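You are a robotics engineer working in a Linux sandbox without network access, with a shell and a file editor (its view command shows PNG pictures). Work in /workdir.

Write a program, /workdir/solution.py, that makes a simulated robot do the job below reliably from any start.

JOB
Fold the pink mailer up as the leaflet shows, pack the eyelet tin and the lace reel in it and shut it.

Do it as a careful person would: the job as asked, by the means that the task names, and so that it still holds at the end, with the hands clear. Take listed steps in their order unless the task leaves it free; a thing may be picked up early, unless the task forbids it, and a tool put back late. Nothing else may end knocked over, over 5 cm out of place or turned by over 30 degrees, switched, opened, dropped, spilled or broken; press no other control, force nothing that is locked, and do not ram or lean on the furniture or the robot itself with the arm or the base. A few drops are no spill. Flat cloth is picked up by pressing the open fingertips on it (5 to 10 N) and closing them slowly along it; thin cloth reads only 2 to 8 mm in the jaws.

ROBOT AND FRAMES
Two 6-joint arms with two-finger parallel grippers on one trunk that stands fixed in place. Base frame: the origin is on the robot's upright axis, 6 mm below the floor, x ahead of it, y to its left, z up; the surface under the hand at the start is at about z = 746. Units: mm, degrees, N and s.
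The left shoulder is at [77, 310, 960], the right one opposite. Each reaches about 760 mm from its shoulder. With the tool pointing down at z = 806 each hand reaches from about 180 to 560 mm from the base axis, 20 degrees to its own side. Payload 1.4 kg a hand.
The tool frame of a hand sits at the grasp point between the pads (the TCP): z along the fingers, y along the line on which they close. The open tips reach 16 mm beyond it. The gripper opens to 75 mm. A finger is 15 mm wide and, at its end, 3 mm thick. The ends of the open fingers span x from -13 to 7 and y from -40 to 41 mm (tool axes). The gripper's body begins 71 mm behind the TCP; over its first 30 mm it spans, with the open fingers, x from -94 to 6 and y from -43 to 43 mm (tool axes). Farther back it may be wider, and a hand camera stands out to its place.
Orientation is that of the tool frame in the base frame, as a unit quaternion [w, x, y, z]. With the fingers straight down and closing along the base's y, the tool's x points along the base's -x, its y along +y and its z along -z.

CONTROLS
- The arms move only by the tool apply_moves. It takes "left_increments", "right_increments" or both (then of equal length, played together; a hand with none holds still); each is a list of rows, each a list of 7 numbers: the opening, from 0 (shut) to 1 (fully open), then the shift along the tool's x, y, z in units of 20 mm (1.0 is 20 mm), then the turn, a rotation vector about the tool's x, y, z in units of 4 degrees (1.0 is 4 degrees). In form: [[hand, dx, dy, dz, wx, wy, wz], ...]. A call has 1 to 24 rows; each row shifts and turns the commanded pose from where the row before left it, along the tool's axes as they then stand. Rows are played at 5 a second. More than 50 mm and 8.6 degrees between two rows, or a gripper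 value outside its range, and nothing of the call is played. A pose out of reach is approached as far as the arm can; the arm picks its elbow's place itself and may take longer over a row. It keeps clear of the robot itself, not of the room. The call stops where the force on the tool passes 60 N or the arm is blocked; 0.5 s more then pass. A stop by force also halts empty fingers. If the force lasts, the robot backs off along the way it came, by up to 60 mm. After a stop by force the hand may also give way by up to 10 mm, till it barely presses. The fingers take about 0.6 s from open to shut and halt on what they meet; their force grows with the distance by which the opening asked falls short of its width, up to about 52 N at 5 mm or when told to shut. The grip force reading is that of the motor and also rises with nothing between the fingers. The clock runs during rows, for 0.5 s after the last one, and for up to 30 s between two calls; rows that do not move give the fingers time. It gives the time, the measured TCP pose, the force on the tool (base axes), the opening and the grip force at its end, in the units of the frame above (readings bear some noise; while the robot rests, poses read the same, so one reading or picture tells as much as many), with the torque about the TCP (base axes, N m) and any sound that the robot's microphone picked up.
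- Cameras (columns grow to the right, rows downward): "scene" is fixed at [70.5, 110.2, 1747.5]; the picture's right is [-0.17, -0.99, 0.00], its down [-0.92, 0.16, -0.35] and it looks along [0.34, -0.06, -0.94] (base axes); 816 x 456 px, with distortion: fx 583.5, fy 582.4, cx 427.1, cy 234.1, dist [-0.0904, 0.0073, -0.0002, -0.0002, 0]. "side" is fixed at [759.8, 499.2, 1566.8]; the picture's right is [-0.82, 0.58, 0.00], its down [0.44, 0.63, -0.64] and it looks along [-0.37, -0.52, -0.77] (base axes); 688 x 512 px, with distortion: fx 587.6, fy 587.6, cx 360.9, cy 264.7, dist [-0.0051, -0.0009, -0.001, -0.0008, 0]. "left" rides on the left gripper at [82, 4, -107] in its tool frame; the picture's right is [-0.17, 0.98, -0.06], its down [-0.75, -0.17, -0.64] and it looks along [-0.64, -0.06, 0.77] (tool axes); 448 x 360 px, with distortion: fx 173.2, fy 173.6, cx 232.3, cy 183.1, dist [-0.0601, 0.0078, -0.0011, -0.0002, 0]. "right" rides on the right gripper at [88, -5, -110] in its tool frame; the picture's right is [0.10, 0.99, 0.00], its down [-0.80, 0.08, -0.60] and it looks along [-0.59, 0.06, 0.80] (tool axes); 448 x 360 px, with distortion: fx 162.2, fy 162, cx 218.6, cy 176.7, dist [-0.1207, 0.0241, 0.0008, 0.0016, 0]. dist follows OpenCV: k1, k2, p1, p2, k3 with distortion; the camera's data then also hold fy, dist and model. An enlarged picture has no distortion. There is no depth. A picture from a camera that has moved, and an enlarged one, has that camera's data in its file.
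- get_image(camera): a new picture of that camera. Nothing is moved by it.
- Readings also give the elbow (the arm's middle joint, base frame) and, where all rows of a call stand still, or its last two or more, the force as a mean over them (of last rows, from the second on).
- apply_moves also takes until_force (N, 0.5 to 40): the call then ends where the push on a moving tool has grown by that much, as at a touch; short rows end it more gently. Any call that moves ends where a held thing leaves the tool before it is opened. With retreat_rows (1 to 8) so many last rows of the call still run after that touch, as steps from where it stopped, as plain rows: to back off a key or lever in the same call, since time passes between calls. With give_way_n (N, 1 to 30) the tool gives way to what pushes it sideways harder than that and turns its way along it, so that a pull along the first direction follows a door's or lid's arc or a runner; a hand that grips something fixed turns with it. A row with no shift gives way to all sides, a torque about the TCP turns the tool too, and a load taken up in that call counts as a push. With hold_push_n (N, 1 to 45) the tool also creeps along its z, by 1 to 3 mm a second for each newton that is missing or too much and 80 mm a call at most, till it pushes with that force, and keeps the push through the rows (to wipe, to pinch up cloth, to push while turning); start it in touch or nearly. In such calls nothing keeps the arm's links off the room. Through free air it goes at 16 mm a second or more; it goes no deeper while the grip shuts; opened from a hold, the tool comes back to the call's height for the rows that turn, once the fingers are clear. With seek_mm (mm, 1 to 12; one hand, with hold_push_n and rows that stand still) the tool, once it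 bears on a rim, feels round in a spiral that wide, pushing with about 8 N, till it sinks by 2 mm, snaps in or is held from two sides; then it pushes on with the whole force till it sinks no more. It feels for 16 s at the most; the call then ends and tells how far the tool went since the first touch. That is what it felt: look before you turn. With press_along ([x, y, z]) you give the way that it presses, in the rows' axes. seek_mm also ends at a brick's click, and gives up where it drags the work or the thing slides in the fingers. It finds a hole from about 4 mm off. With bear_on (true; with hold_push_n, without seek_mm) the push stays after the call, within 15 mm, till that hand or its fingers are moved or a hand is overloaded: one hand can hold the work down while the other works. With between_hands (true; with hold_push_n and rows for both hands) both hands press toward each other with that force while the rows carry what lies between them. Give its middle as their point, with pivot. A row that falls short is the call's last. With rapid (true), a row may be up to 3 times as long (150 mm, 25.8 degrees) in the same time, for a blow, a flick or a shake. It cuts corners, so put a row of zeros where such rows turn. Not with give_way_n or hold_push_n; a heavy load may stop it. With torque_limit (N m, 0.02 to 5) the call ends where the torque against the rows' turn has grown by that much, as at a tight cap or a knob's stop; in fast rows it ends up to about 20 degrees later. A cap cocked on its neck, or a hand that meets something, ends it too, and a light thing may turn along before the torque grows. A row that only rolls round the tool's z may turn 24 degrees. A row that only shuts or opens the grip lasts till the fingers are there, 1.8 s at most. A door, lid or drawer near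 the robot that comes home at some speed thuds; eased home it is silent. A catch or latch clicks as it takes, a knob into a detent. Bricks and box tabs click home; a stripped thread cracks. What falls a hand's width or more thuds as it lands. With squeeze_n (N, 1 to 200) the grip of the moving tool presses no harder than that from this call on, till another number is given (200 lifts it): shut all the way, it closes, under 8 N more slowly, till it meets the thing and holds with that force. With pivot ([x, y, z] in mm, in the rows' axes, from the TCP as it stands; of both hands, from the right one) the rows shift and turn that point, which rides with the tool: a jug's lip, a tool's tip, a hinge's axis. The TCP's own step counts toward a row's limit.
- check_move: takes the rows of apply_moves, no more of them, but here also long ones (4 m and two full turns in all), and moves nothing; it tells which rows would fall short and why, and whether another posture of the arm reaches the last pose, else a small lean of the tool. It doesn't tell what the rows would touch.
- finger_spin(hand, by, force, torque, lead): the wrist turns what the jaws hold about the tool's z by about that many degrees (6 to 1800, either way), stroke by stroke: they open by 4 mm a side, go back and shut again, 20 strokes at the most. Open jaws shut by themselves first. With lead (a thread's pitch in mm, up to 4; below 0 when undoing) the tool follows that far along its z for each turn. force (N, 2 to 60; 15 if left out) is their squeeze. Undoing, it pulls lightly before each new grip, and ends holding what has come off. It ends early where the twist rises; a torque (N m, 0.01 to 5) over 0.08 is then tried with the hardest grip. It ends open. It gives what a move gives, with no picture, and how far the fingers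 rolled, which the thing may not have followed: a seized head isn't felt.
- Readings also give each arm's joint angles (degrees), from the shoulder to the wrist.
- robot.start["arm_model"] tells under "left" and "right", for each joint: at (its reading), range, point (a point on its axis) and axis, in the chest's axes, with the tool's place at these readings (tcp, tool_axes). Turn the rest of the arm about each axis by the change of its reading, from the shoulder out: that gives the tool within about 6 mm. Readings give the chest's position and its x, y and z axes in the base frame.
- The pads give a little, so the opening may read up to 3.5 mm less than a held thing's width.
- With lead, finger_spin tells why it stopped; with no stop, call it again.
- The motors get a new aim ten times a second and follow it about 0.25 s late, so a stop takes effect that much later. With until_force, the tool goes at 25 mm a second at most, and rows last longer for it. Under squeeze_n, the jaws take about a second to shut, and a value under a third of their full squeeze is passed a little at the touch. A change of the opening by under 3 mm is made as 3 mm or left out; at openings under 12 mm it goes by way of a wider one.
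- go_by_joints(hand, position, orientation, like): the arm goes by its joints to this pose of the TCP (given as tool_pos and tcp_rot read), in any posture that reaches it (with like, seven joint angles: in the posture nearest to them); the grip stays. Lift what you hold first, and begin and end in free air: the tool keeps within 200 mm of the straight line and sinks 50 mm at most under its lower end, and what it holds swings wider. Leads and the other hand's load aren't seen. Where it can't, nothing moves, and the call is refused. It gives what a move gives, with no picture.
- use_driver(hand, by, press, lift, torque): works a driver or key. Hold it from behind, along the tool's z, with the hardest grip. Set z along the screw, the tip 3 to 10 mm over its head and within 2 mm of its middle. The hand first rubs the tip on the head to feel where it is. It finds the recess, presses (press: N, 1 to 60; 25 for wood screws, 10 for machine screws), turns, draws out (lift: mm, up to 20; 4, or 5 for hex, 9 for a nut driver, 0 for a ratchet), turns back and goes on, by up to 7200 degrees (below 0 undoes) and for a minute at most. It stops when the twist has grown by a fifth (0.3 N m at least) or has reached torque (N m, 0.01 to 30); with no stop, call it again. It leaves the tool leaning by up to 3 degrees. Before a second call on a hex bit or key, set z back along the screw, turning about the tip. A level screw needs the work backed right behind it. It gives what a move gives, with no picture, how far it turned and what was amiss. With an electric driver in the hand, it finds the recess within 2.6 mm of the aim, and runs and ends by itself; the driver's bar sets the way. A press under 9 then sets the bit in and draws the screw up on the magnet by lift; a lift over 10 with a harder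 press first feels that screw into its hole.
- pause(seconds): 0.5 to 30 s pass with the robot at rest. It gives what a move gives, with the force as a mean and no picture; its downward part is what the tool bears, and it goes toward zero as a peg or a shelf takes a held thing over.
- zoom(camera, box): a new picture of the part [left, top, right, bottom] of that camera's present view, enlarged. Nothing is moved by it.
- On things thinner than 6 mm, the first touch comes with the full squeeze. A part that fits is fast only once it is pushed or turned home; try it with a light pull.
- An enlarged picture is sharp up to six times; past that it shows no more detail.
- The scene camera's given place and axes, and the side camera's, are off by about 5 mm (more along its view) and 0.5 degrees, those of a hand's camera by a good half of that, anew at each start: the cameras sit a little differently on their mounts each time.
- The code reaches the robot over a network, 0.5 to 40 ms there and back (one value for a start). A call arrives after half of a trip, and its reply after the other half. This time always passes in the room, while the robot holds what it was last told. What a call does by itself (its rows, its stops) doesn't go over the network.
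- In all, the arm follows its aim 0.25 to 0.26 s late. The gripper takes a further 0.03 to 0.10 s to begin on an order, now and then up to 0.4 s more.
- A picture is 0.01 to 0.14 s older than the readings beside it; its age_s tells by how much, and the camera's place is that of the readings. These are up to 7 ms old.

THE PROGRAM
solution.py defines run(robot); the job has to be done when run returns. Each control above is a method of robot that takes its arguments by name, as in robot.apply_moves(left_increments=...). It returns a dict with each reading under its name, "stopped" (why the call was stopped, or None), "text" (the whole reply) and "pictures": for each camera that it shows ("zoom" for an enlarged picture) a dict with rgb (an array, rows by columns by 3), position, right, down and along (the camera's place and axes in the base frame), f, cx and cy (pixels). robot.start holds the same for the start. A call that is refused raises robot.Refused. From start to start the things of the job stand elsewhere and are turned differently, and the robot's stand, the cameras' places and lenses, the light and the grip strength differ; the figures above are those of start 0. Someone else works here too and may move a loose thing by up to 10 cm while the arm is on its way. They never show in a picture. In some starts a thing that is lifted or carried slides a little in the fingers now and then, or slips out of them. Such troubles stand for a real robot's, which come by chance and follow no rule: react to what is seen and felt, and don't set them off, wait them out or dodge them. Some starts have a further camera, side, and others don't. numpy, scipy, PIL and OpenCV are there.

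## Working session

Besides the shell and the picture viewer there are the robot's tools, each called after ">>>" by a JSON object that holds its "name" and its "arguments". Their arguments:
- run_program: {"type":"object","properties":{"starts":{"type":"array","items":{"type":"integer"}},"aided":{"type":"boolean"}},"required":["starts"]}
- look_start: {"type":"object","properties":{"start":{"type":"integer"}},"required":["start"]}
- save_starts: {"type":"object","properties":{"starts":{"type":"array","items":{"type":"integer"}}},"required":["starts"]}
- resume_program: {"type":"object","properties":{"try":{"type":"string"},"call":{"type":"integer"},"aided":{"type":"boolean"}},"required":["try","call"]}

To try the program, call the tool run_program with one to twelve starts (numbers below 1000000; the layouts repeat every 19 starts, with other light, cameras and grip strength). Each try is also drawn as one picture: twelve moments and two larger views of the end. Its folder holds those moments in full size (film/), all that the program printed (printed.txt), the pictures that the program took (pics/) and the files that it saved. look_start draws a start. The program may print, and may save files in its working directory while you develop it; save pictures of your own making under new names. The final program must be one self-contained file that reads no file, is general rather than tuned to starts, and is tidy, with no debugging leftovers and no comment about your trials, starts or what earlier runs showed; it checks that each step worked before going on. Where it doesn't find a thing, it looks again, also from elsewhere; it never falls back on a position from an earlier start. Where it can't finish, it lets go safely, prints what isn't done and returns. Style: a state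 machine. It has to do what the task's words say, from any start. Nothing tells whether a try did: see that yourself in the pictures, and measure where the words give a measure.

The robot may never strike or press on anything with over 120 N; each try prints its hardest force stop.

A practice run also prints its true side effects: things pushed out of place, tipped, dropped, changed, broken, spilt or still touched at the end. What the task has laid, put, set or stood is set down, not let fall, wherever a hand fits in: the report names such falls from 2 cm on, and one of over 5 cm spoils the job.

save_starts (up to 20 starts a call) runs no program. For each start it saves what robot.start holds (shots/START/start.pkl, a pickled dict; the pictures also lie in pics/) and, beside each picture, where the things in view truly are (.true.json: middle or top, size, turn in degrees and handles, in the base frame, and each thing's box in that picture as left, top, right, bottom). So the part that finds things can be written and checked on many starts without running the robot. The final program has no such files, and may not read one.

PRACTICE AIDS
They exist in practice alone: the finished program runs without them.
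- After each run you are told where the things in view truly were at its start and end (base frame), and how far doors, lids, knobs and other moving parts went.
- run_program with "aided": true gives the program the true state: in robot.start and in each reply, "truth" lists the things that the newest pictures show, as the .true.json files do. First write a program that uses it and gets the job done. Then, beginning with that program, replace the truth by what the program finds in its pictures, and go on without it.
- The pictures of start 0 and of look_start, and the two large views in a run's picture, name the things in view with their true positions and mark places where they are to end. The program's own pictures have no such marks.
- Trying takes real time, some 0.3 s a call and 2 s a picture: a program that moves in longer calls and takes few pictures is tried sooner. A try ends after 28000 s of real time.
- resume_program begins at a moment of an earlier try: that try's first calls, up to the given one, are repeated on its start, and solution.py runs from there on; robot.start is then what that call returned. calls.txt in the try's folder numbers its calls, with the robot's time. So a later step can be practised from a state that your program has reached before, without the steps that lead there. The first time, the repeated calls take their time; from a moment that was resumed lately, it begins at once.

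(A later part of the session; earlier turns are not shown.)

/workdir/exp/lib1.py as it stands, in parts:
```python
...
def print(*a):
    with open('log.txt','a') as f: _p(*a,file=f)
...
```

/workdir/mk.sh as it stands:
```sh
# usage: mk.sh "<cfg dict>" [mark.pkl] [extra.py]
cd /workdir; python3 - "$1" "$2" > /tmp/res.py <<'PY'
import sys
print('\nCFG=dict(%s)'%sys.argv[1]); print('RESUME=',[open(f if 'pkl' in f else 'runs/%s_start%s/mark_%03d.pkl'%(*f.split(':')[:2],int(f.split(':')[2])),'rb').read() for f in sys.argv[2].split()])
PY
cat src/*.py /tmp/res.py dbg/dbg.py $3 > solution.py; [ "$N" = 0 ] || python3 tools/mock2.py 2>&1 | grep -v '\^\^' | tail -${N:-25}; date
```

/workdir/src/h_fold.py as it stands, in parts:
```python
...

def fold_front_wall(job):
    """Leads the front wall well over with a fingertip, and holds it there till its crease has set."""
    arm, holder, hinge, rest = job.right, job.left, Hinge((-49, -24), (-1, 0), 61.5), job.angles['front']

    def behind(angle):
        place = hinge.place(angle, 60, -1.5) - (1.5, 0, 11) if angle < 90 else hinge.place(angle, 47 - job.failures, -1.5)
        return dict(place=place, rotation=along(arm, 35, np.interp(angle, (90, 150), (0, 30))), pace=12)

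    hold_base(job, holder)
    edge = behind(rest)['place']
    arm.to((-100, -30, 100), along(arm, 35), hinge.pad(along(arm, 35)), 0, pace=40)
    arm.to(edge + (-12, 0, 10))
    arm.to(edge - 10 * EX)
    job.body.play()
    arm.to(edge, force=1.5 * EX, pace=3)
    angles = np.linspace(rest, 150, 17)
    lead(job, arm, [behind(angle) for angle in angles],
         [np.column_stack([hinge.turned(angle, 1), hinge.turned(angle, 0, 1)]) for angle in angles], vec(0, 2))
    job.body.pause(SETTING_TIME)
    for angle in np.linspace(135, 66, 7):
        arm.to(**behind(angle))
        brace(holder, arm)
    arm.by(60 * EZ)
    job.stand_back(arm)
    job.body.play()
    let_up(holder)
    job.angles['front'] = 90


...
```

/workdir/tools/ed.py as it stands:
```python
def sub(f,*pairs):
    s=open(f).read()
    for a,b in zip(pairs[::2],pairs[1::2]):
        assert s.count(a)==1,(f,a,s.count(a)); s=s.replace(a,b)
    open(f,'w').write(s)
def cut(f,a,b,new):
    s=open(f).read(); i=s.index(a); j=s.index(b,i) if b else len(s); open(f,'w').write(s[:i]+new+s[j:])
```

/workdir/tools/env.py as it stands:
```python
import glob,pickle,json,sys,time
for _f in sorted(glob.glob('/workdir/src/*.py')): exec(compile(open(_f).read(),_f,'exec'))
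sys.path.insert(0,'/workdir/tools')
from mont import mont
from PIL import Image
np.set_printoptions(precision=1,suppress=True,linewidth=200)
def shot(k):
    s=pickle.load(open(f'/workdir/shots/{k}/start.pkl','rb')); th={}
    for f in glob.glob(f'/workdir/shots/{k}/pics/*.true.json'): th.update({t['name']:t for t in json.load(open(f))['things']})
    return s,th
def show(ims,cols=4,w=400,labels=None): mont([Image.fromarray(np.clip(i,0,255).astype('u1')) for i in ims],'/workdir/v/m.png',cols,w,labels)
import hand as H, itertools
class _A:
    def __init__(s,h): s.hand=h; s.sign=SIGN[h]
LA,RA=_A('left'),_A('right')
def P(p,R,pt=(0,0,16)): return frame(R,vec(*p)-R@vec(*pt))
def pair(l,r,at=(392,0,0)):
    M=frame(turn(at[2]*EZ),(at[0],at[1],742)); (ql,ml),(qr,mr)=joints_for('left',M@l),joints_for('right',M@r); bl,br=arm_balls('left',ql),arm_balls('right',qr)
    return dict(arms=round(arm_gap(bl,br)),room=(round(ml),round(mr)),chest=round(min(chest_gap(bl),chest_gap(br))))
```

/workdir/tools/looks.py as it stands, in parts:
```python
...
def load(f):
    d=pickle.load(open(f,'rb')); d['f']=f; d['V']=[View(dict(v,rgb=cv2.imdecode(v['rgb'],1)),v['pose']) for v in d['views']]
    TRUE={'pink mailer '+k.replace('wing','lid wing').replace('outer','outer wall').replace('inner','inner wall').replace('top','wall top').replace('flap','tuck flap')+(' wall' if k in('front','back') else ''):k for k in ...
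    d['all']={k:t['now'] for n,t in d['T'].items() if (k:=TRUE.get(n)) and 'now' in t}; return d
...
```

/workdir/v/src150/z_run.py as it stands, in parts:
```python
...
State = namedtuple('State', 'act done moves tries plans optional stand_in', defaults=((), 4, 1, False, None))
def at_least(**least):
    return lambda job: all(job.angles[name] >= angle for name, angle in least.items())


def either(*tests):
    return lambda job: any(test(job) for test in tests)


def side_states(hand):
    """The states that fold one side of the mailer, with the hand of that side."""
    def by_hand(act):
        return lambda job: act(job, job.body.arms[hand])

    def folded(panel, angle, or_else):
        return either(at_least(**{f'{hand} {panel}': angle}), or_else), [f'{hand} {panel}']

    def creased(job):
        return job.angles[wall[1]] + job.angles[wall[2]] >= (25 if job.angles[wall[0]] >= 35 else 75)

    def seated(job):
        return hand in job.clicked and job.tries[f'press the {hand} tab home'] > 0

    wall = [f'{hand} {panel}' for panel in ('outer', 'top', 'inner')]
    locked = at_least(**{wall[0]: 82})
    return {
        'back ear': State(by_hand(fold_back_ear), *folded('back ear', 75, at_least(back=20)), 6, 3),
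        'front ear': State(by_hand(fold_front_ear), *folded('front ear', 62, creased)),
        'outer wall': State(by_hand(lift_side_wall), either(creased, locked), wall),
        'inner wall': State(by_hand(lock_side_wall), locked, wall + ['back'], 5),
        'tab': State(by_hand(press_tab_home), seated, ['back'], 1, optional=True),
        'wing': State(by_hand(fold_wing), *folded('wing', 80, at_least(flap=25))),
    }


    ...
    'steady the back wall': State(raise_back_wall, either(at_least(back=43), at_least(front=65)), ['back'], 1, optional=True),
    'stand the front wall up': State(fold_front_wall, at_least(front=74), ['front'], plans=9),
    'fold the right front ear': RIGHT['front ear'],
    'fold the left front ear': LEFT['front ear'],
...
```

```bash
cd /workdir && cat tools/looks.py | head -30; python3 - <<'E'
exec(open('/workdir/tools/looks.py').read())
for d in ('151_start302','149_start232','145_start269'):
    print(d)
    for f in sorted(glob.glob('/workdir/runs/%s/look_*.pkl'%d)):
        D=pickle.load(open(f,'rb'))
        t=D['true']
        if D['T'].get('pink mailer front wall',{}).get('now',0)>60 and D['T'].get('pink mailer right outer wall',{}).get('now',0)<20:
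            print(' ',f[-7:-4],{k:round(t[k],1) for k in ('front','back','left front ear','left outer','left top') if k in t})
E
sed -n 47,62p runs/151_start302/log.txt | cut -c1-220
```

```text
exec(open('/workdir/tools/env.py').read())
def load(f):
    d=pickle.load(open(f,'rb')); d['f']=f; d['V']=[View(dict(v,rgb=cv2.imdecode(v['rgb'],1)),v['pose']) for v in d['views']]
    TRUE={'pink mailer '+k.replace('wing','lid wing').replace('outer','outer wall').replace('inner','inner wall').replace('top','wall top').replace('flap','tuck flap')+(' wall' if k in('front','back') else ''):k for k in PANELS}
    d['all']={k:t['now'] for n,t in d['T'].items() if (k:=TRUE.get(n)) and 'now' in t}; return d
def short(a,lim=1.5): return ' '.join('%s=%.0f'%(''.join(w[0] for w in k.split()) if ' ' in k else k,a[k]) for k in PANELS if k in a and abs(a[k])>lim)
151_start302
  191 {'left front ear': 0.0, 'left outer': 0.4, 'left top': -0.0}
  240 {'left front ear': -1.2, 'left outer': 0.0, 'left top': 0.1}
  260 {'left front ear': -1.2, 'left outer': 0.0, 'left top': 0.1}
  278 {'left front ear': 102.0, 'left outer': 0.0, 'left top': 0.1}
  295 {'left front ear': 98.6, 'left outer': 47.6, 'left top': 52.8}
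  306 {'front': 79.7, 'back': 83.7, 'left top': 52.6}
  329 {'left outer': 89.6, 'left top': 76.9}
  336 {'front': 80.9, 'back': 89.2}
  347 {'left outer': 89.5, 'left top': 85.5}
149_start232
  226 {'left outer': 0.3, 'left top': -0.1}
  266 {'left outer': 0.1, 'left top': -0.1}
  286 {'left outer': 0.1, 'left top': -0.1}
  306 {'left outer': 0.1, 'left top': -0.1}
  323 {'left outer': 48.6, 'left top': 53.3}
  330 {'front': 79.9, 'back': 87.4}
  345 {'left outer': 89.6, 'left top': 75.9}
  352 {'front': 80.6, 'back': 87.8}
  363 {'left outer': 89.6, 'left top': 83.1}
145_start269
  174 {'left outer': 0.5, 'left top': 0.1}
  229 {'left top': 0.3}
  248 {'left top': 0.3}
  268 {'left top': 0.3}
  285 {'left top': 50.9}
  294 {'left outer': 48.2, 'left top': 50.9}
  301 {'front': 84.6, 'back': 93.0, 'left front ear': 102.3}
  308 {'left outer': 47.9, 'left top': 50.7}
  315 {'left outer': 47.9, 'left top': 50.7}
  324 {'left outer': 47.8, 'left top': 50.7}
  331 {'front': 85.3, 'back': 93.0}
  346 {'left outer': 89.6, 'left top': 83.5}
  355 {'left outer': 89.6, 'left top': 83.5}
  362 {'front': 88.6, 'back': 91.3}
  373 {'left outer': 89.6, 'left top': 85.8}
MARK 295 lock the left inner wall t=598
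take_bac r 61,-71,47 off -2,4,1 F 0.0,0.0,0.0 w30 |     ==  297 [0. 0. 0.] -0  front=80 back=39 lbe=91 lt=53 rfe=102 rbe=90
pinch r 61,-75,47 off -2,2,2 F 0.0,0.0,0.0 w2 |     ==  299 [0. 0. 0.] 1  front=80 back=39 lbe=91 lt=53 rfe=102 rbe=91
swing_ba r 21,-75,40 off -5,4,-2 F -0.8,-0.0,-0.6 w2 |     ==  301 [0. 0. 4.] 2 5 front=80 back=83 lfe=99 lbe=91 rfe=102 rbe=92
hold_bac r 22,-83,40 off -7,4,-2 F -0.8,-0.0,-0.6 w2 |     ==  303 [-4.  3.  3.] 4 4 front=80 back=84 lt=53 rfe=102 rbe=78
  see 306 (427,-56,9) back=87 TRUE rbe=78 POSE [2. 1. 3.] -0 tilt 4
stand_ou l -14,124,90 off 1,1,0 F 0.0,0.0,0.0 w74 | r 22,-87,40 off -8,3,-3 F -0.8,0.1,-0.6 w2 |     ==  308 [0. 0. 3.] -0 3 front=80 back=84 lfe=99 lo=47 lt=53 rfe=102 rbe=78
play_aga l -14,29,80 off -7,1,-6 F -0.0,-2.0,-1.9 w62 | r 22,-87,40 off -8,8,-3 F -0.8,2.0,-0.6 w2 |     ==  310 [-4. -1.  3.] 3 3 front=80 lfe=99 lbe=92 lo=90 lt=76 li=5 rfe=102 rbe=80
play_aga l -14,26,62 off -4,1,-3 F -0.0,-1.5,-2.0 w59 | r 22,-87,40 off -8,6,-4 F -0.8,1.5,-0.6 w2 |     ==  312 [-3. -2.  2.] 3 3 front=80 lfe=99 lbe=94 lo=91 lt=83 li=15 rfe=102 rbe=80
play_aga l -14,56,19 off 3,-6,6 F 0.0,0.0,-0.6 w26 | r 22,-87,40 off -10,0,-6 F -0.8,-0.0,-0.6 w2 |     ==  314 [-2. -4.  1.] -0 1 front=82 back=84 lfe=91 lbe=92 lo=90 lt=88 li=70 rfe=102 rbe=78
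close_si l -12,74,10 off 2,-0,2 F 0.0,0.0,1.0 w10 | r 20,-87,38 off -8,3,-5 F -0.8,-0.0,-0.6 w2 |     ==  316 [-1.  0.  2.] -0 1 front=80 back=88 lfe=89 lbe=89 lo=90 lt=71 li=109 rfe=102 rbe=77
draw_tab l -12,74,10 off 2,2,-1 F 0.0,0.0,-16.0 w9 |     ==  318 [-2. -2.  1.] -0 1 front=80 back=89 lfe=90 lbe=89 lo=90 lt=76 li=104 rfe=102 rbe=77
draw_tab l -12,74,10 off 1,2,-1 F 0.0,0.0,-20.0 w9 |     ==  320 [-2. -2.  1.] -0 1 front=81 back=89 lfe=89 lbe=89 lo=90 lt=77 li=104 rfe=102 rbe=77
draw_tab l -12,74,10 off 0,2,-1 F 0.0,0.0,-20.0 w9 |     ==  322 [-2. -2.  1.] -0 1 front=81 back=89 lfe=89 lbe=89 lo=90 lt=77 li=103 rfe=102 rbe=77
lock_sid l 40,227,130 off -1,3,-0 F 0.0,0.0,0.0 w74 |     ==  324 [-2. -1.  1.] -0 1 front=81 back=88 lbe=89 li=102 rfe=102 rbe=77
  see 329 (421,-54,6) back=79 lo=89 lt=73 li=122 TRUE rbe=82
```

```bash
cd /workdir && mkdir -p v/src157 && cp src/*.py v/src157/ && cp v/src150/*.py src/ && python3 - <<'E'
exec(open('tools/ed.py').read())
sub('src/h_fold.py','def fold_front_wall(job):','def fold_front_wall(job, end=150):',
 'angles = np.linspace(rest, 150, 17)','angles = np.linspace(rest, end, 17)')
sub('src/z_run.py',"""['front'], plans=9),
""","""['front'], plans=10),
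    'straighten the front wall': State(lambda job: fold_front_wall(job, 158),
                                       either(at_least(front=81.5), at_least(**{'right front ear': 20})),
                                       ['front'], 1, optional=True),
""")
E
diff -r src v/src150; cat s.sh; sh mk.sh "exact=('front','lid')"
```

```text
diff -r src/h_fold.py v/src150/h_fold.py
243c243
< def fold_front_wall(job, end=150):
---
> def fold_front_wall(job):
258c258
<     angles = np.linspace(rest, end, 17)
---
>     angles = np.linspace(rest, 150, 17)
diff -r src/z_run.py v/src150/z_run.py
63,66c63
<     'stand the front wall up': State(fold_front_wall, at_least(front=74), ['front'], plans=10),
<     'straighten the front wall': State(lambda job: fold_front_wall(job, 158),
<                                        either(at_least(front=81.5), at_least(**{'right front ear': 20})),
<                                        ['front'], 1, optional=True),
---
>     'stand the front wall up': State(fold_front_wall, at_least(front=74), ['front'], plans=9),
# usage: s.sh runprefix : brief summary of each try
cd /workdir; for d in runs/$1*/; do echo "## $d"; grep -E "^MARK|^  see|^  thing|^  choose|TROUBLE|TEXT|^[a-zN].*: |^W |^The " $d/log.txt | grep -v "${2:-zzzz}" | sed -E "s/ +/ /g; s/ t=[0-9]+$//; s/ the / /g; s/\. / /g; s/\.\]/]/g; s/ m=10//; s/ [0-9]s$//; s/choose //; s/'//g; s/left/L/g; s/right/R/g; s/see [0-9]+/=>/" | cut -c1-260 | awk '/^MARK/{printf "\n%s",substr($0,6);next}{printf "%s",$0}END{print ""}'; tail -3 $d/printed.txt; done; date
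  warn pack:2123 carry_out:1996 {'l clutter': 1}
pack the lace reel
  choose pack_grasp right h-3 l35 w49 a0 m=10 0s
  choose best_spot (390,-30,0) m=10 0s
shift the mailer
  choose shift_mailer ('left', None) m=10 0s
  warn shift_mailer:1902 slide_mailer:1876 hold_front_wall:1378 pinch:1129 {'l front': -1}
fold the left wing
  warn fold_wing:2153 take_lid:2145 pinch:1129 {'r lid': 2, 'r flap': -1}
  warn fold_wing:2156 sweep_flat:1419 lead:1392 {'l left wing': -1}
  warn fold_wing:2156 sweep_flat:1427 {'l flap': 1, 'l lid': 1}
fold the right wing
  warn fold_wing:2153 take_lid:2145 pinch:1129 {'l lid': 2, 'l flap': -1}
  warn fold_wing:2156 sweep_flat:1419 lead:1392 {'r right wing': -1}
  warn fold_wing:2156 sweep_flat:1427 {'r flap': -1, 'r lid': -1}
crease the tuck flap
  warn crease_flap:2183 hold_side_wall:2166 press_on_side_wall:1645 check:1632 {'l low': -1}
  warn crease_flap:2184 take_lid:2145 pinch:1129 {'r flap': -2}
shut the lid
  warn tuck_flap:2217 hold_side_wall:2166 press_on_side_wall:1645 check:1632 {'l low': -1}
  warn tuck_flap:2225 lead:1392 {'r flap': 1}
  warn tuck_flap:2225 lead:1392 {'r lid': 1}
end
left: [] 
mock time 802
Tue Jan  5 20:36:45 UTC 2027
```

```bash
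cd /workdir && python3 - <<'E'
exec(open('tools/ed.py').read())
sub('src/z_run.py',"""State(lambda job: fold_front_wall(job, 158),
                                       either(at_least(front=81.5), at_least(**{'right front ear': 20})),
                                       ['front'], 1, optional=True),
""","""State(lambda job: fold_front_wall(job, 158),
                                       either(at_least(front=81.5), tried('fold the right front ear')),
                                       ['front'], 1, optional=True),
""","""def side_states(hand):""","""def tried(name):
    return lambda job: job.tries[name] > 0


def side_states(hand):""")
E
N=3 sh mk.sh "exact=('front','lid')"
```

```text
end
left: [] 
mock time 802
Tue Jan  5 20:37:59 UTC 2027
```

>>> {"name": "run_program", "arguments": {"starts": [302,311,312,313,314,315,316,317,318,319,320,321], "aided": true}}

```text
start 302: the program ran to its end; ended at 1185 s after 574 calls; force stops 0; side effects: none; picture: runs/158_start302/film.png
truly, at the start (base frame, mm): pink mailer middle [390.0, 85.0, 742.0], turned -95.0 degrees; eyelet tin middle [589.0, 230.0, 749.0], turned 172.0 degrees; pink mailer inside top [394.0, 85.0, 743.0], turned -95.0 degrees; lace reel middle [491.0, -199.0, 750.0], turned -46.0 degrees; pink mailer right front ear middle [304.0, -4.0, 742.0], turned to -0.0 degrees (shut 90.0, open 0.0); pink mailer left front ear middle [321.0, 188.0, 742.0], turned to -0.0 degrees (shut 90.0, open 0.0); pink mailer left wall top middle [403.0, 227.0, 742.0], turned to -0.0 degrees (shut 90.0, open 0.0); pink mailer left outer wall middle [400.0, 194.0, 742.0], turned to -0.0 degrees (shut 90.0, open 0.0); pink mailer right wall top middle [378.0, -57.0, 742.0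], turned to -0.0 degrees (shut 90.0, open 0.0); pink mailer right inner wall middle [375.0, -90.0, 742.0], turned to -0.0 degrees (shut 90.0, open 0.0); pink mailer left inner wall middle [406.0, 260.0, 742.0], turned to -0.0 degrees (shut 90.0, open 0.0); pink mailer right outer wall middle [381.0, -24.0, 742.0], turned to -0.0 degrees (shut 90.0, open 0.0); pink mailer front wall middle [312.0, 92.0, 742.0], turned to 0.0 degrees (shut 90.0, open 0.0); book page middle [374.0, 368.0, 754.0], turned -81.0 degrees; pink mailer left back ear middle [477.0, 174.0, 742.0], turned to 0.0 degrees (shut 90.0, open 0.0); pink mailer right back ear middle [460.0, -18.0, 742.0], turned to 0.0 degrees (shut 90.0, open 0.0)
truly, at the end (base frame, mm): pink mailer middle [377.0, -30.0, 742.0], turned -94.0 degrees; eyelet tin middle [380.0, 4.0, 752.0], turned 171.0 degrees; pink mailer inside top [381.0, -31.0, 743.0], turned -94.0 degrees; lace reel middle [380.0, -60.0, 753.0], turned -60.0 degrees; yellow baby t-shirt middle [426.0, -413.0, 762.0], its own corners (two of the hem, then the upper outer ends) [[361.0, -489.0, 742.0], [412.0, -477.0, 762.0], [515.0, -497.0, 743.0], [393.0, -319.0, 741.0]], the middle of its top edge [511.0, -447.0, 749.0], 26% lying open; pink mailer left wall top middle [382.0, 45.0, 803.0], turned to 94.5 degrees (shut 90.0, open 0.0); pink mailer right wall top middle [372.0, -106.0, 803.0], turned to 86.5 degrees (shut 90.0, open 0.0); pink mailer left outer wall middle [382.0, 48.0, 773.0], turned to 89.6 degrees (shut 90.0, open 0.0); pink mailer right back ear middle [399.0, -107.0, 771.0], turned to 89.4 degrees (shut 90.0, open 0.0); pink mailer right outer wall middle [372.0, -109.0, 773.0], turned to 89.6 degrees (shut 90.0, open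 0.0); book page middle [374.0, 368.0, 754.0], turned -81.0 degrees; pink mailer left back ear middle [409.0, 43.0, 771.0], turned to 90.0 degrees (shut 90.0, open 0.0); pink mailer left inner wall middle [381.0, 41.0, 773.0], turned to 84.8 degrees (shut 90.0, open 0.0); pink mailer right inner wall middle [372.0, -102.0, 774.0], turned to 92.8 degrees (shut 90.0, open 0.0); pink mailer left front ear middle [354.0, 46.0, 771.0], turned to 90.0 degrees (shut 90.0, open 0.0); pink mailer left lid wing middle [383.0, 34.0, 779.0], turned to 95.3 degrees (shut 90.0, open 0.0)
truly, parts that move: pink mailer right front ear turns from 90 (shut) to 0 (open) degrees: -0 at the start, -16.6 to 172 on the way, 89.4 at the end; pink mailer left front ear turns from 90 (shut) to 0 (open) degrees: -0 at the start, -16.6 to 172 on the way, 90 at the end; pink mailer left wall top turns from 90 (shut) to 0 (open) degrees: -0 at the start, -0 to 97.5 on the way, 94.5 at the end; pink mailer left outer wall turns from 90 (shut) to 0 (open) degrees: -0 at the start, -0 to 91.1 on the way, 89.6 at the end; pink mailer right wall top turns from 90 (shut) to 0 (open) degrees: -0 at the start, -0 to 98.8 on the way, 86.5 at the end; pink mailer right inner wall turns from 90 (shut) to 0 (open) degrees: -0 at the start, -0 to 109.7 on the way, 92.8 at the end; pink mailer left inner wall turns from 90 (shut) to 0 (open) degrees: -0 at the start, -0 to 108.8 on the way, 84.8 at the end; pink mailer right outer wall turns from 90 (shut) to 0 (open) degrees: -0 at the start, -0 to 90.8 on the way, 89.6 at the end
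left: [] front=89.3 back=91 lid=90.9 flap=89 lfe=90 lbe=90 lw=95 lo=90 lt=94 li=85 rfe=89 rbe=89 rw=100 ro=90 rt=86 ri=93

start 311: the program ran to its end; ended at 1120 s after 506 calls; force stops 0; side effects: none; picture: runs/158_start311/film.png
truly, at the start (base frame, mm): pink mailer middle [268.0, -76.0, 735.0], turned -128.0 degrees; eyelet tin middle [466.0, 153.0, 742.0], turned 123.0 degrees; pink mailer inside top [271.0, -79.0, 736.0], turned -128.0 degrees; lace reel middle [230.0, -335.0, 742.0], turned -101.0 degrees; pink mailer left front ear middle [266.0, 48.0, 735.0], turned to -0.0 degrees (shut 90.0, open 0.0); pink mailer left outer wall middle [335.0, 9.0, 735.0], turned to -0.0 degrees (shut 90.0, open 0.0); pink mailer left wall top middle [356.0, 36.0, 735.0], turned to -0.0 degrees (shut 90.0, open 0.0); pink mailer front wall middle [206.0, -27.0, 735.0], turned to 0.0 degrees (shut 90.0, open 0.0); pink mailer left inner wall middle [377.0, 62.0, 735.0], turned to -0.0 degrees (shut 90.0, open 0.0); pink mailer left back ear middle [389.0, -49.0, 735.0], turned to 0.0 degrees (shut 90.0, open 0.0); pink mailer back wall middle [330.0, -126.0, 735.0], turned to -0.0 degrees (shut 90.0, open 0.0); pink mailer right lid wing middle [336.0, -244.0, 735.0], turned to 0.0 degrees (shut 90.0, open 0.0); pink mailer right front ear middle [147.0, -104.0, 735.0], turned to -0.0 degrees (shut 90.0, open 0.0); pink mailer right back ear middle [269.0, -200.0, 735.0], turned to 0.0 degrees (shut 90.0, open 0.0); pink mailer right outer wall middle [200.0, -162.0, 735.0], turned to -0.0 degrees (shut 90.0, open 0.0); pink mailer lid middle [391.0, -174.0, 735.0], turned to -0.0 degrees (shut 90.0, open 0.0)
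truly, at the end (base frame, mm): pink mailer middle [363.0, -28.0, 735.0], turned -90.0 degrees; eyelet tin middle [364.0, -1.0, 745.0], turned 179.0 degrees; pink mailer inside top [367.0, -28.0, 736.0], turned -90.0 degrees; lace reel middle [364.0, -57.0, 745.0], turned -85.0 degrees; book page middle [387.0, 262.0, 747.0], turned -98.0 degrees; board rest middle [340.0, 269.0, 738.0], turned -98.0 degrees; book page middle [294.0, 276.0, 747.0], turned -98.0 degrees; thumb nut middle [516.0, 239.0, 739.0], turned 58.0 degrees; pink mailer left wall top middle [363.0, 47.0, 796.0], turned to 91.9 degrees (shut 90.0, open 0.0); pink mailer right wall top middle [363.0, -103.0, 796.0], turned to 86.7 degrees (shut 90.0, open 0.0); thumb nut middle [437.0, 349.0, 739.0], turned 22.0 degrees; pink mailer left outer wall middle [363.0, 51.0, 765.0], turned to 89.6 degrees (shut 90.0, open 0.0); pink mailer right outer wall middle [363.0, -106.0, 765.0], turned to 89.6 degrees (shut 90.0, open 0.0); pink mailer left back ear middle [390.0, 47.0, 763.0], turned to 90.1 degrees (shut 90.0, open 0.0); pink mailer right back ear middle [390.0, -103.0, 763.0], turned to 89.4 degrees (shut 90.0, open 0.0); pink mailer left inner wall middle [363.0, 43.0, 766.0], turned to 87.4 degrees (shut 90.0, open 0.0)
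truly, parts that move: pink mailer left front ear turns from 90 (shut) to 0 (open) degrees: -0 at the start, -12.2 to 172 on the way, 90 at the end; pink mailer left outer wall turns from 90 (shut) to 0 (open) degrees: -0 at the start, -0 to 91.4 on the way, 89.6 at the end; pink mailer left wall top turns from 90 (shut) to 0 (open) degrees: -0 at the start, -0 to 91.9 on the way, 91.9 at the end; pink mailer front wall turns from 90 (shut) to 0 (open) degrees: 0 at the start, 0 to 140.7 on the way, 89.2 at the end; pink mailer left inner wall turns from 90 (shut) to 0 (open) degrees: -0 at the start, -0 to 110.1 on the way, 87.4 at the end; pink mailer left back ear turns from 90 (shut) to 0 (open) degrees: 0 at the start, 0 to 172 on the way, 90.1 at the end; pink mailer back wall turns from 90 (shut) to 0 (open) degrees: -0 at the start, -0 to 91.3 on the way, 91.3 at the end; pink mailer right lid wing turns from 90 (shut) to 0 (open) degrees: 0 at the start, -0.6 to 168.6 on the way, 99.6 at the end
left: [] front=89.2 back=91 lid=91.5 flap=88 lfe=90 lbe=90 lw=96 lo=90 lt=92 li=87 rfe=90 rbe=89 rw=100 ro=90 rt=87 ri=93

start 312: the program ran to its end; ended at 1064 s after 511 calls; force stops 0; side effects: none; picture: runs/158_start312/film.png
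truly, at the start (base frame, mm): pink mailer middle [369.0, 134.0, 740.0], turned -69.0 degrees; eyelet tin middle [570.0, 6.0, 746.0], turned -132.0 degrees; pink mailer inside top [373.0, 136.0, 741.0], turned -69.0 degrees; lace reel middle [415.0, 370.0, 747.0], turned 105.0 degrees; pink mailer left wall top middle [319.0, 268.0, 740.0], turned to -0.0 degrees (shut 90.0, open 0.0); pink mailer left outer wall middle [331.0, 236.0, 740.0], turned to -0.0 degrees (shut 90.0, open 0.0); pink mailer left inner wall middle [307.0, 299.0, 740.0], turned to -0.0 degrees (shut 90.0, open 0.0); pink mailer left front ear middle [262.0, 197.0, 740.0], turned to -0.0 degrees (shut 90.0, open 0.0); pink mailer left back ear middle [408.0, 252.0, 740.0], turned to 0.0 degrees (shut 90.0, open 0.0); yellow baby t-shirt middle [484.0, -269.0, 760.0], its own corners (two of the hem, then the upper outer ends) [[443.0, -360.0, 740.0], [488.0, -335.0, 760.0], [593.0, -325.0, 741.0], [426.0, -188.0, 739.0]], the middle of its top edge [575.0, -278.0, 747.0], 26% lying open; pink mailer front wall middle [295.0, 106.0, 740.0], turned to 0.0 degrees (shut 90.0, open 0.0); pink mailer back wall middle [444.0, 162.0, 740.0], turned to -0.0 degrees (shut 90.0, open 0.0); pink mailer left lid wing middle [485.0, 273.0, 740.0], turned to 0.0 degrees (shut 90.0, open 0.0); pink mailer lid middle [516.0, 190.0, 740.0], turned to -0.0 degrees (shut 90.0, open 0.0); book page middle [248.0, 481.0, 751.0], turned -77.0 degrees; pink mailer right front ear middle [330.0, 17.0, 740.0], turned to -0.0 degrees (shut 90.0, open 0.0)
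truly, at the end (base frame, mm): pink mailer middle [379.0, -23.0, 740.0], turned -90.0 degrees; eyelet tin middle [384.0, 5.0, 749.0], turned 176.0 degrees; pink mailer inside top [383.0, -23.0, 741.0], turned -90.0 degrees; lace reel middle [387.0, -56.0, 750.0], turned 89.0 degrees; yellow baby t-shirt middle [484.0, -269.0, 760.0], its own corners (two of the hem, then the upper outer ends) [[443.0, -360.0, 740.0], [488.0, -335.0, 760.0], [593.0, -325.0, 742.0], [427.0, -187.0, 740.0]], the middle of its top edge [575.0, -278.0, 747.0], 26% lying open; pink mailer right wall top middle [379.0, -98.0, 801.0], turned to 87.3 degrees (shut 90.0, open 0.0); pink mailer left wall top middle [379.0, 52.0, 801.0], turned to 92.8 degrees (shut 90.0, open 0.0); pink mailer right outer wall middle [379.0, -102.0, 771.0], turned to 89.5 degrees (shut 90.0, open 0.0); pink mailer right back ear middle [406.0, -98.0, 768.0], turned to 89.4 degrees (shut 90.0, open 0.0); pink mailer left outer wall middle [379.0, 56.0, 771.0], turned to 89.6 degrees (shut 90.0, open 0.0); pink mailer left back ear middle [406.0, 52.0, 768.0], turned to 90.0 degrees (shut 90.0, open 0.0); pink mailer right inner wall middle [379.0, -94.0, 772.0], turned to 92.0 degrees (shut 90.0, open 0.0); pink mailer left inner wall middle [379.0, 48.0, 771.0], turned to 86.5 degrees (shut 90.0, open 0.0); pink mailer right lid wing middle [381.0, -87.0, 777.0], turned to 98.2 degrees (shut 90.0, open 0.0); pink mailer left lid wing middle [381.0, 41.0, 777.0], turned to 96.7 degrees (shut 90.0, open 0.0); pink mailer right front ear middle [351.0, -98.0, 769.0], turned to 89.4 degrees (shut 90.0, open 0.0)
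truly, parts that move: pink mailer left wall top turns from 90 (shut) to 0 (open) degrees: -0 at the start, -0 to 92.9 on the way, 92.8 at the end; pink mailer left outer wall turns from 90 (shut) to 0 (open) degrees: -0 at the start, -0 to 91.2 on the way, 89.6 at the end; pink mailer left inner wall turns from 90 (shut) to 0 (open) degrees: -0 at the start, -0 to 108.6 on the way, 86.5 at the end; pink mailer left front ear turns from 90 (shut) to 0 (open) degrees: -0 at the start, -10.1 to 172 on the way, 90 at the end; pink mailer left back ear turns from 90 (shut) to 0 (open) degrees: 0 at the start, 0 to 172 on the way, 90 at the end; pink mailer front wall turns from 90 (shut) to 0 (open) degrees: 0 at the start, 0 to 139.7 on the way, 89.2 at the end; pink mailer back wall turns from 90 (shut) to 0 (open) degrees: -0 at the start, -0 to 91.3 on the way, 91.3 at the end; pink mailer left lid wing turns from 90 (shut) to 0 (open) degrees: 0 at the start, -0.1 to 167 on the way, 96.7 at the end
left: [] front=89.2 back=91 lid=91.5 flap=88 lfe=90 lbe=90 lw=97 lo=90 lt=93 li=86 rfe=89 rbe=89 rw=98 ro=90 rt=87 ri=92

start 313: the program ran to its end; ended at 1080 s after 519 calls; force stops 0; side effects: none; picture: runs/158_start313/film.png
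truly, at the start (base frame, mm): pink mailer middle [330.0, -178.0, 737.0], turned -107.0 degrees; eyelet tin middle [513.0, -26.0, 744.0], turned 96.0 degrees; pink mailer inside top [334.0, -179.0, 739.0], turned -107.0 degrees; lace reel middle [499.0, -405.0, 745.0], turned -115.0 degrees; board rest middle [364.0, 350.0, 741.0], turned -30.0 degrees; spacer strip middle [400.0, 349.0, 746.0], turned -11.0 degrees; spacer strip middle [409.0, 410.0, 747.0], turned 0.0 degrees; spacer strip middle [402.0, 312.0, 744.0], turned -24.0 degrees; spacer strip middle [418.0, 438.0, 747.0], turned -11.0 degrees; yellow baby t-shirt middle [284.0, -576.0, 757.0], its own corners (two of the hem, then the upper outer ends) [[209.0, -641.0, 737.0], [261.0, -637.0, 758.0], [360.0, -672.0, 739.0], [266.0, -478.0, 737.0]], the middle of its top edge [363.0, -621.0, 744.0], 26% lying open; pink mailer right inner wall middle [278.0, -346.0, 737.0], turned to -0.0 degrees (shut 90.0, open 0.0); pink mailer right wall top middle [288.0, -315.0, 737.0], turned to -0.0 degrees (shut 90.0, open 0.0); spacer strip middle [427.0, 482.0, 738.0], turned -11.0 degrees; book page middle [415.0, 206.0, 749.0], turned -120.0 degrees; pink mailer right back ear middle [376.0, -293.0, 737.0], turned to 0.0 degrees (shut 90.0, open 0.0); pink mailer right outer wall middle [298.0, -282.0, 737.0], turned to -0.0 degrees (shut 90.0, open 0.0)
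truly, at the end (base frame, mm): pink mailer middle [381.0, -11.0, 737.0], turned -91.0 degrees; eyelet tin middle [379.0, -42.0, 747.0], turned -2.0 degrees; pink mailer inside top [385.0, -11.0, 739.0], turned -91.0 degrees; lace reel middle [389.0, 17.0, 748.0], turned -98.0 degrees; book page middle [415.0, 206.0, 749.0], turned -120.0 degrees; board rest middle [453.0, 184.0, 741.0], turned -120.0 degrees; spacer strip middle [402.0, 312.0, 744.0], turned -24.0 degrees; book page middle [490.0, 163.0, 749.0], turned -120.0 degrees; spacer strip middle [400.0, 349.0, 746.0], turned -11.0 degrees; board rest middle [364.0, 350.0, 741.0], turned -30.0 degrees; pink mailer left wall top middle [382.0, 64.0, 798.0], turned to 94.8 degrees (shut 90.0, open 0.0); thumb nut middle [539.0, 267.0, 741.0], turned 104.0 degrees; pink mailer right wall top middle [380.0, -86.0, 798.0], turned to 89.4 degrees (shut 90.0, open 0.0); pink mailer left outer wall middle [382.0, 68.0, 768.0], turned to 89.6 degrees (shut 90.0, open 0.0); pink mailer right outer wall middle [380.0, -89.0, 768.0], turned to 89.5 degrees (shut 90.0, open 0.0); pink mailer left back ear middle [409.0, 64.0, 766.0], turned to 89.4 degrees (shut 90.0, open 0.0)
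truly, parts that move: pink mailer right inner wall turns from 90 (shut) to 0 (open) degrees: -0 at the start, -0 to 110.2 on the way, 89.9 at the end; pink mailer right wall top turns from 90 (shut) to 0 (open) degrees: -0 at the start, -0 to 98.6 on the way, 89.4 at the end; pink mailer right back ear turns from 90 (shut) to 0 (open) degrees: 0 at the start, 0 to 172 on the way, 89.4 at the end; pink mailer right outer wall turns from 90 (shut) to 0 (open) degrees: -0 at the start, -0 to 90.6 on the way, 89.5 at the end; pink mailer right front ear turns from 90 (shut) to 0 (open) degrees: -0 at the start, -17.7 to 172 on the way, 89.4 at the end; pink mailer left inner wall turns from 90 (shut) to 0 (open) degrees: -0 at the start, -0 to 109.6 on the way, 84.5 at the end; pink mailer left wall top turns from 90 (shut) to 0 (open) degrees: -0 at the start, -0 to 94.9 on the way, 94.8 at the end; pink mailer left outer wall turns from 90 (shut) to 0 (open) degrees: -0 at the start, -0 to 91.5 on the way, 89.6 at the end
left: [] front=89.2 back=91 lid=91.5 flap=88 lfe=89 lbe=89 lw=101 lo=90 lt=95 li=84 rfe=89 rbe=89 rw=98 ro=90 rt=89 ri=90

start 314: the program ran to its end; ended at 1082 s after 518 calls; force stops 0; side effects: none; picture: runs/158_start314/film.png
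truly, at the start (base frame, mm): pink mailer middle [471.0, 31.0, 738.0], turned -86.0 degrees; eyelet tin middle [659.0, 292.0, 745.0], turned 55.0 degrees; pink mailer inside top [475.0, 32.0, 739.0], turned -86.0 degrees; lace reel middle [635.0, -157.0, 745.0], turned -143.0 degrees; spacer strip middle [346.0, 470.0, 748.0], turned -34.0 degrees; spacer strip middle [349.0, 516.0, 748.0], turned -32.0 degrees; yellow baby t-shirt middle [428.0, -422.0, 758.0], its own corners (two of the hem, then the upper outer ends) [[366.0, -499.0, 738.0], [416.0, -486.0, 758.0], [520.0, -504.0, 739.0], [393.0, -329.0, 737.0]], the middle of its top edge [514.0, -453.0, 744.0], 26% lying open; board rest middle [360.0, 540.0, 741.0], turned -22.0 degrees; spacer strip middle [389.0, 612.0, 748.0], turned -14.0 degrees; spacer strip middle [423.0, 558.0, 745.0], turned -12.0 degrees; book page middle [385.0, 337.0, 749.0], turned -119.0 degrees; spacer strip middle [387.0, 650.0, 748.0], turned -1.0 degrees; board rest middle [423.0, 315.0, 741.0], turned -119.0 degrees; book page middle [461.0, 293.0, 749.0], turned -119.0 degrees; book back board middle [529.0, 551.0, 759.0], turned -91.0 degrees; book page middle [412.0, 744.0, 750.0], turned -91.0 degrees
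truly, at the end (base frame, mm): pink mailer middle [403.0, -51.0, 738.0], turned -93.0 degrees; eyelet tin middle [408.0, -22.0, 748.0], turned -5.0 degrees; pink mailer inside top [407.0, -51.0, 739.0], turned -93.0 degrees; lace reel middle [408.0, -79.0, 748.0], turned -160.0 degrees; book page middle [461.0, 293.0, 749.0], turned -119.0 degrees; yellow baby t-shirt middle [428.0, -422.0, 758.0], its own corners (two of the hem, then the upper outer ends) [[366.0, -499.0, 738.0], [416.0, -486.0, 758.0], [520.0, -504.0, 739.0], [393.0, -329.0, 737.0]], the middle of its top edge [514.0, -453.0, 744.0], 26% lying open; board rest middle [423.0, 315.0, 741.0], turned -119.0 degrees; pink mailer left wall top middle [407.0, 24.0, 799.0], turned to 94.3 degrees (shut 90.0, open 0.0); pink mailer right wall top middle [399.0, -126.0, 799.0], turned to 87.0 degrees (shut 90.0, open 0.0); pink mailer left outer wall middle [407.0, 28.0, 769.0], turned to 89.6 degrees (shut 90.0, open 0.0); book page middle [385.0, 337.0, 749.0], turned -119.0 degrees; pink mailer left back ear middle [434.0, 23.0, 766.0], turned to 89.7 degrees (shut 90.0, open 0.0); pink mailer right outer wall middle [398.0, -129.0, 769.0], turned to 89.5 degrees (shut 90.0, open 0.0); pink mailer left inner wall middle [407.0, 21.0, 769.0], turned to 85.0 degrees (shut 90.0, open 0.0); pink mailer right back ear middle [425.0, -127.0, 766.0], turned to 89.4 degrees (shut 90.0, open 0.0); pink mailer left front ear middle [379.0, 26.0, 767.0], turned to 89.8 degrees (shut 90.0, open 0.0)
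truly, parts that move: pink mailer left inner wall turns from 90 (shut) to 0 (open) degrees: -0 at the start, -0 to 109.8 on the way, 85 at the end; pink mailer left wall top turns from 90 (shut) to 0 (open) degrees: -0 at the start, -0.1 to 94.9 on the way, 94.3 at the end; pink mailer left outer wall turns from 90 (shut) to 0 (open) degrees: -0 at the start, -0 to 91.3 on the way, 89.6 at the end; pink mailer left back ear turns from 90 (shut) to 0 (open) degrees: 0 at the start, 0 to 172 on the way, 89.7 at the end; pink mailer left front ear turns from 90 (shut) to 0 (open) degrees: -0 at the start, -16.3 to 172 on the way, 89.8 at the end; pink mailer left lid wing turns from 90 (shut) to 0 (open) degrees: 0 at the start, -0.2 to 172 on the way, 102 at the end; pink mailer back wall turns from 90 (shut) to 0 (open) degrees: -0 at the start, -0 to 91.3 on the way, 91.2 at the end; pink mailer lid turns from 90 (shut) to 0 (open) degrees: -0 at the start, -3.8 to 91.5 on the way, 91.5 at the end
left: [] front=89.2 back=91 lid=91.5 flap=88 lfe=90 lbe=90 lw=102 lo=90 lt=94 li=85 rfe=89 rbe=89 rw=101 ro=90 rt=87 ri=92

start 315: the program ran to its end; ended at 1065 s after 526 calls; force stops 0; side effects: none; picture: runs/158_start315/film.png
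truly, at the start (base frame, mm): pink mailer middle [421.0, -40.0, 744.0], turned -103.0 degrees; eyelet tin middle [500.0, -251.0, 751.0], turned -171.0 degrees; pink mailer inside top [425.0, -40.0, 745.0], turned -103.0 degrees; lace reel middle [665.0, 130.0, 751.0], turned 99.0 degrees; pink mailer right inner wall middle [382.0, -211.0, 744.0], turned to -0.0 degrees (shut 90.0, open 0.0); pink mailer right wall top middle [390.0, -179.0, 744.0], turned to -0.0 degrees (shut 90.0, open 0.0); pink mailer right outer wall middle [397.0, -146.0, 744.0], turned to -0.0 degrees (shut 90.0, open 0.0); pink mailer right front ear middle [324.0, -116.0, 744.0], turned to -0.0 degrees (shut 90.0, open 0.0); pink mailer right back ear middle [476.0, -151.0, 744.0], turned to 0.0 degrees (shut 90.0, open 0.0); pink mailer left front ear middle [366.0, 72.0, 744.0], turned to -0.0 degrees (shut 90.0, open 0.0); pink mailer front wall middle [344.0, -22.0, 744.0], turned to 0.0 degrees (shut 90.0, open 0.0); pink mailer left wall top middle [452.0, 100.0, 744.0], turned to -0.0 degrees (shut 90.0, open 0.0); pink mailer left outer wall middle [445.0, 67.0, 744.0], turned to -0.0 degrees (shut 90.0, open 0.0); pink mailer back wall middle [499.0, -57.0, 744.0], turned to -0.0 degrees (shut 90.0, open 0.0); pink mailer left inner wall middle [460.0, 132.0, 744.0], turned to -0.0 degrees (shut 90.0, open 0.0); pink mailer right lid wing middle [555.0, -161.0, 744.0], turned to 0.0 degrees (shut 90.0, open 0.0)
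truly, at the end (base frame, mm): pink mailer middle [380.0, -25.0, 744.0], turned -95.0 degrees; eyelet tin middle [377.0, -59.0, 754.0], turned 177.0 degrees; pink mailer inside top [384.0, -26.0, 745.0], turned -95.0 degrees; lace reel middle [386.0, 0.0, 754.0], turned 103.0 degrees; book page middle [410.0, 295.0, 755.0], turned -111.0 degrees; board rest middle [449.0, 280.0, 747.0], turned -111.0 degrees; book page middle [489.0, 265.0, 755.0], turned -111.0 degrees; pink mailer left wall top middle [386.0, 50.0, 804.0], turned to 94.7 degrees (shut 90.0, open 0.0); pink mailer right wall top middle [374.0, -100.0, 805.0], turned to 86.8 degrees (shut 90.0, open 0.0); pink mailer right back ear middle [400.0, -102.0, 772.0], turned to 89.4 degrees (shut 90.0, open 0.0); pink mailer left outer wall middle [387.0, 53.0, 774.0], turned to 89.6 degrees (shut 90.0, open 0.0); pink mailer right outer wall middle [373.0, -104.0, 774.0], turned to 89.6 degrees (shut 90.0, open 0.0); pink mailer left back ear middle [413.0, 47.0, 772.0], turned to 89.5 degrees (shut 90.0, open 0.0); pink mailer left inner wall middle [386.0, 46.0, 774.0], turned to 84.6 degrees (shut 90.0, open 0.0); pink mailer left front ear middle [358.0, 52.0, 773.0], turned to 89.6 degrees (shut 90.0, open 0.0); pink mailer right inner wall middle [374.0, -96.0, 775.0], turned to 92.5 degrees (shut 90.0, open 0.0)
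truly, parts that move: pink mailer right inner wall turns from 90 (shut) to 0 (open) degrees: -0 at the start, -0 to 109.8 on the way, 92.5 at the end; pink mailer right wall top turns from 90 (shut) to 0 (open) degrees: -0 at the start, -0 to 98.8 on the way, 86.8 at the end; pink mailer right outer wall turns from 90 (shut) to 0 (open) degrees: -0 at the start, -0 to 90.6 on the way, 89.6 at the end; pink mailer right front ear turns from 90 (shut) to 0 (open) degrees: -0 at the start, -11.5 to 172 on the way, 89.4 at the end; pink mailer right back ear turns from 90 (shut) to 0 (open) degrees: 0 at the start, 0 to 172 on the way, 89.4 at the end; pink mailer left front ear turns from 90 (shut) to 0 (open) degrees: -0 at the start, -11.5 to 172 on the way, 89.6 at the end; pink mailer front wall turns from 90 (shut) to 0 (open) degrees: 0 at the start, 0 to 140.4 on the way, 89.2 at the end; pink mailer left wall top turns from 90 (shut) to 0 (open) degrees: -0 at the start, -0 to 95 on the way, 94.7 at the end
left: [] front=89.2 back=91 lid=91.5 flap=88 lfe=90 lbe=90 lw=100 lo=90 lt=95 li=85 rfe=89 rbe=89 rw=97 ro=90 rt=87 ri=92

start 316: the program ran to its end; ended at 1014 s after 458 calls; force stops 0; side effects: none; picture: runs/158_start316/film.png
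truly, at the start (base frame, mm): pink mailer middle [338.0, -62.0, 732.0], turned -134.0 degrees; eyelet tin middle [591.0, 62.0, 738.0], turned 179.0 degrees; pink mailer inside top [341.0, -65.0, 733.0], turned -134.0 degrees; lace reel middle [296.0, -293.0, 740.0], turned -140.0 degrees; pink mailer right back ear middle [328.0, -185.0, 732.0], turned to 0.0 degrees (shut 90.0, open 0.0); pink mailer right lid wing middle [390.0, -235.0, 732.0], turned to 0.0 degrees (shut 90.0, open 0.0); spacer strip middle [371.0, 462.0, 739.0], turned 16.0 degrees; pink mailer right outer wall middle [263.0, -141.0, 732.0], turned to -0.0 degrees (shut 90.0, open 0.0); pink mailer back wall middle [396.0, -117.0, 732.0], turned to -0.0 degrees (shut 90.0, open 0.0); spacer strip middle [399.0, 409.0, 739.0], turned -16.0 degrees; pink mailer right wall top middle [239.0, -165.0, 732.0], turned to -0.0 degrees (shut 90.0, open 0.0); pink mailer lid middle [452.0, -171.0, 732.0], turned to -0.0 degrees (shut 90.0, open 0.0); spacer strip middle [387.0, 364.0, 732.0], turned -15.0 degrees; pink mailer right inner wall middle [217.0, -189.0, 732.0], turned to -0.0 degrees (shut 90.0, open 0.0); spacer strip middle [423.0, 499.0, 743.0], turned -15.0 degrees; book page middle [379.0, 266.0, 744.0], turned -105.0 degrees
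truly, at the end (base frame, mm): pink mailer middle [376.0, -38.0, 732.0], turned -93.0 degrees; eyelet tin middle [378.0, -8.0, 741.0], turned 173.0 degrees; pink mailer inside top [380.0, -38.0, 733.0], turned -93.0 degrees; lace reel middle [380.0, -68.0, 743.0], turned -92.0 degrees; book page middle [462.0, 244.0, 744.0], turned -105.0 degrees; board rest middle [421.0, 255.0, 735.0], turned -105.0 degrees; book page middle [379.0, 266.0, 744.0], turned -105.0 degrees; pink mailer right wall top middle [373.0, -113.0, 793.0], turned to 88.1 degrees (shut 90.0, open 0.0); pink mailer left wall top middle [380.0, 37.0, 793.0], turned to 94.7 degrees (shut 90.0, open 0.0); thumb nut middle [552.0, 201.0, 736.0], turned 52.0 degrees; pink mailer right back ear middle [400.0, -114.0, 760.0], turned to 89.4 degrees (shut 90.0, open 0.0); pink mailer right outer wall middle [373.0, -117.0, 763.0], turned to 89.5 degrees (shut 90.0, open 0.0); pink mailer left outer wall middle [380.0, 40.0, 763.0], turned to 89.6 degrees (shut 90.0, open 0.0); pink mailer right inner wall middle [373.0, -109.0, 763.0], turned to 91.2 degrees (shut 90.0, open 0.0); pink mailer left back ear middle [407.0, 36.0, 760.0], turned to 89.4 degrees (shut 90.0, open 0.0); pink mailer right lid wing middle [375.0, -101.0, 769.0], turned to 100.1 degrees (shut 90.0, open 0.0)
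truly, parts that move: pink mailer right back ear turns from 90 (shut) to 0 (open) degrees: 0 at the start, 0 to 172 on the way, 89.4 at the end; pink mailer right lid wing turns from 90 (shut) to 0 (open) degrees: 0 at the start, 0 to 170.1 on the way, 100.1 at the end; pink mailer right outer wall turns from 90 (shut) to 0 (open) degrees: -0 at the start, -0 to 90.6 on the way, 89.5 at the end; pink mailer back wall turns from 90 (shut) to 0 (open) degrees: -0 at the start, -0 to 92.6 on the way, 91.2 at the end; pink mailer right wall top turns from 90 (shut) to 0 (open) degrees: -0 at the start, -0 to 99.3 on the way, 88.1 at the end; pink mailer lid turns from 90 (shut) to 0 (open) degrees: -0 at the start, -4.8 to 91.5 on the way, 91.5 at the end; pink mailer right inner wall turns from 90 (shut) to 0 (open) degrees: -0 at the start, -0 to 109.5 on the way, 91.2 at the end; pink mailer left inner wall turns from 90 (shut) to 0 (open) degrees: -0 at the start, -0 to 109.4 on the way, 84.6 at the end
left: [] front=89.2 back=91 lid=91.5 flap=88 lfe=89 lbe=89 lw=99 lo=90 lt=95 li=85 rfe=89 rbe=89 rw=100 ro=90 rt=88 ri=91

start 317: the program ran to its end; ended at 1059 s after 518 calls; force stops 0; side effects: none; picture: runs/158_start317/film.png
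truly, at the start (base frame, mm): pink mailer middle [290.0, 125.0, 746.0], turned -91.0 degrees; eyelet tin middle [420.0, -139.0, 753.0], turned 141.0 degrees; pink mailer inside top [294.0, 125.0, 748.0], turned -91.0 degrees; lace reel middle [412.0, 330.0, 754.0], turned 23.0 degrees; pink mailer left outer wall middle [293.0, 234.0, 746.0], turned to -0.0 degrees (shut 90.0, open 0.0); pink mailer left wall top middle [293.0, 267.0, 746.0], turned to -0.0 degrees (shut 90.0, open 0.0); pink mailer left back ear middle [370.0, 219.0, 746.0], turned to 0.0 degrees (shut 90.0, open 0.0); pink mailer left inner wall middle [294.0, 300.0, 746.0], turned to -0.0 degrees (shut 90.0, open 0.0); pink mailer left front ear middle [214.0, 223.0, 746.0], turned to -0.0 degrees (shut 90.0, open 0.0); pink mailer right wall top middle [287.0, -18.0, 746.0], turned to -0.0 degrees (shut 90.0, open 0.0); pink mailer right outer wall middle [287.0, 16.0, 746.0], turned to -0.0 degrees (shut 90.0, open 0.0); pink mailer right inner wall middle [286.0, -51.0, 746.0], turned to -0.0 degrees (shut 90.0, open 0.0); pink mailer right front ear middle [210.0, 30.0, 746.0], turned to -0.0 degrees (shut 90.0, open 0.0); pink mailer back wall middle [370.0, 123.0, 746.0], turned to -0.0 degrees (shut 90.0, open 0.0); pink mailer left lid wing middle [449.0, 210.0, 746.0], turned to 0.0 degrees (shut 90.0, open 0.0); pink mailer right back ear middle [366.0, 27.0, 746.0], turned to 0.0 degrees (shut 90.0, open 0.0)
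truly, at the end (base frame, mm): pink mailer middle [383.0, -22.0, 746.0], turned -94.0 degrees; eyelet tin middle [391.0, -54.0, 756.0], turned -176.0 degrees; pink mailer inside top [387.0, -23.0, 748.0], turned -94.0 degrees; lace reel middle [385.0, 7.0, 757.0], turned 10.0 degrees; yellow baby t-shirt middle [426.0, -325.0, 765.0], its own corners (two of the hem, then the upper outer ends) [[384.0, -416.0, 746.0], [429.0, -390.0, 765.0], [534.0, -382.0, 747.0], [369.0, -243.0, 746.0]], the middle of its top edge [516.0, -335.0, 752.0], 26% lying open; pink mailer right wall top middle [378.0, -98.0, 807.0], turned to 86.9 degrees (shut 90.0, open 0.0); pink mailer left wall top middle [388.0, 53.0, 807.0], turned to 87.4 degrees (shut 90.0, open 0.0); pink mailer left outer wall middle [388.0, 56.0, 777.0], turned to 89.6 degrees (shut 90.0, open 0.0); pink mailer right back ear middle [405.0, -99.0, 775.0], turned to 89.4 degrees (shut 90.0, open 0.0); pink mailer right outer wall middle [378.0, -101.0, 777.0], turned to 89.5 degrees (shut 90.0, open 0.0); pink mailer left back ear middle [415.0, 51.0, 775.0], turned to 90.0 degrees (shut 90.0, open 0.0); pink mailer right inner wall middle [378.0, -94.0, 778.0], turned to 92.4 degrees (shut 90.0, open 0.0); pink mailer left inner wall middle [388.0, 49.0, 778.0], turned to 91.9 degrees (shut 90.0, open 0.0); pink mailer left front ear middle [360.0, 54.0, 775.0], turned to 90.0 degrees (shut 90.0, open 0.0); pink mailer right lid wing middle [380.0, -87.0, 783.0], turned to 97.6 degrees (shut 90.0, open 0.0); pink mailer left lid wing middle [389.0, 40.0, 783.0], turned to 100.2 degrees (shut 90.0, open 0.0)
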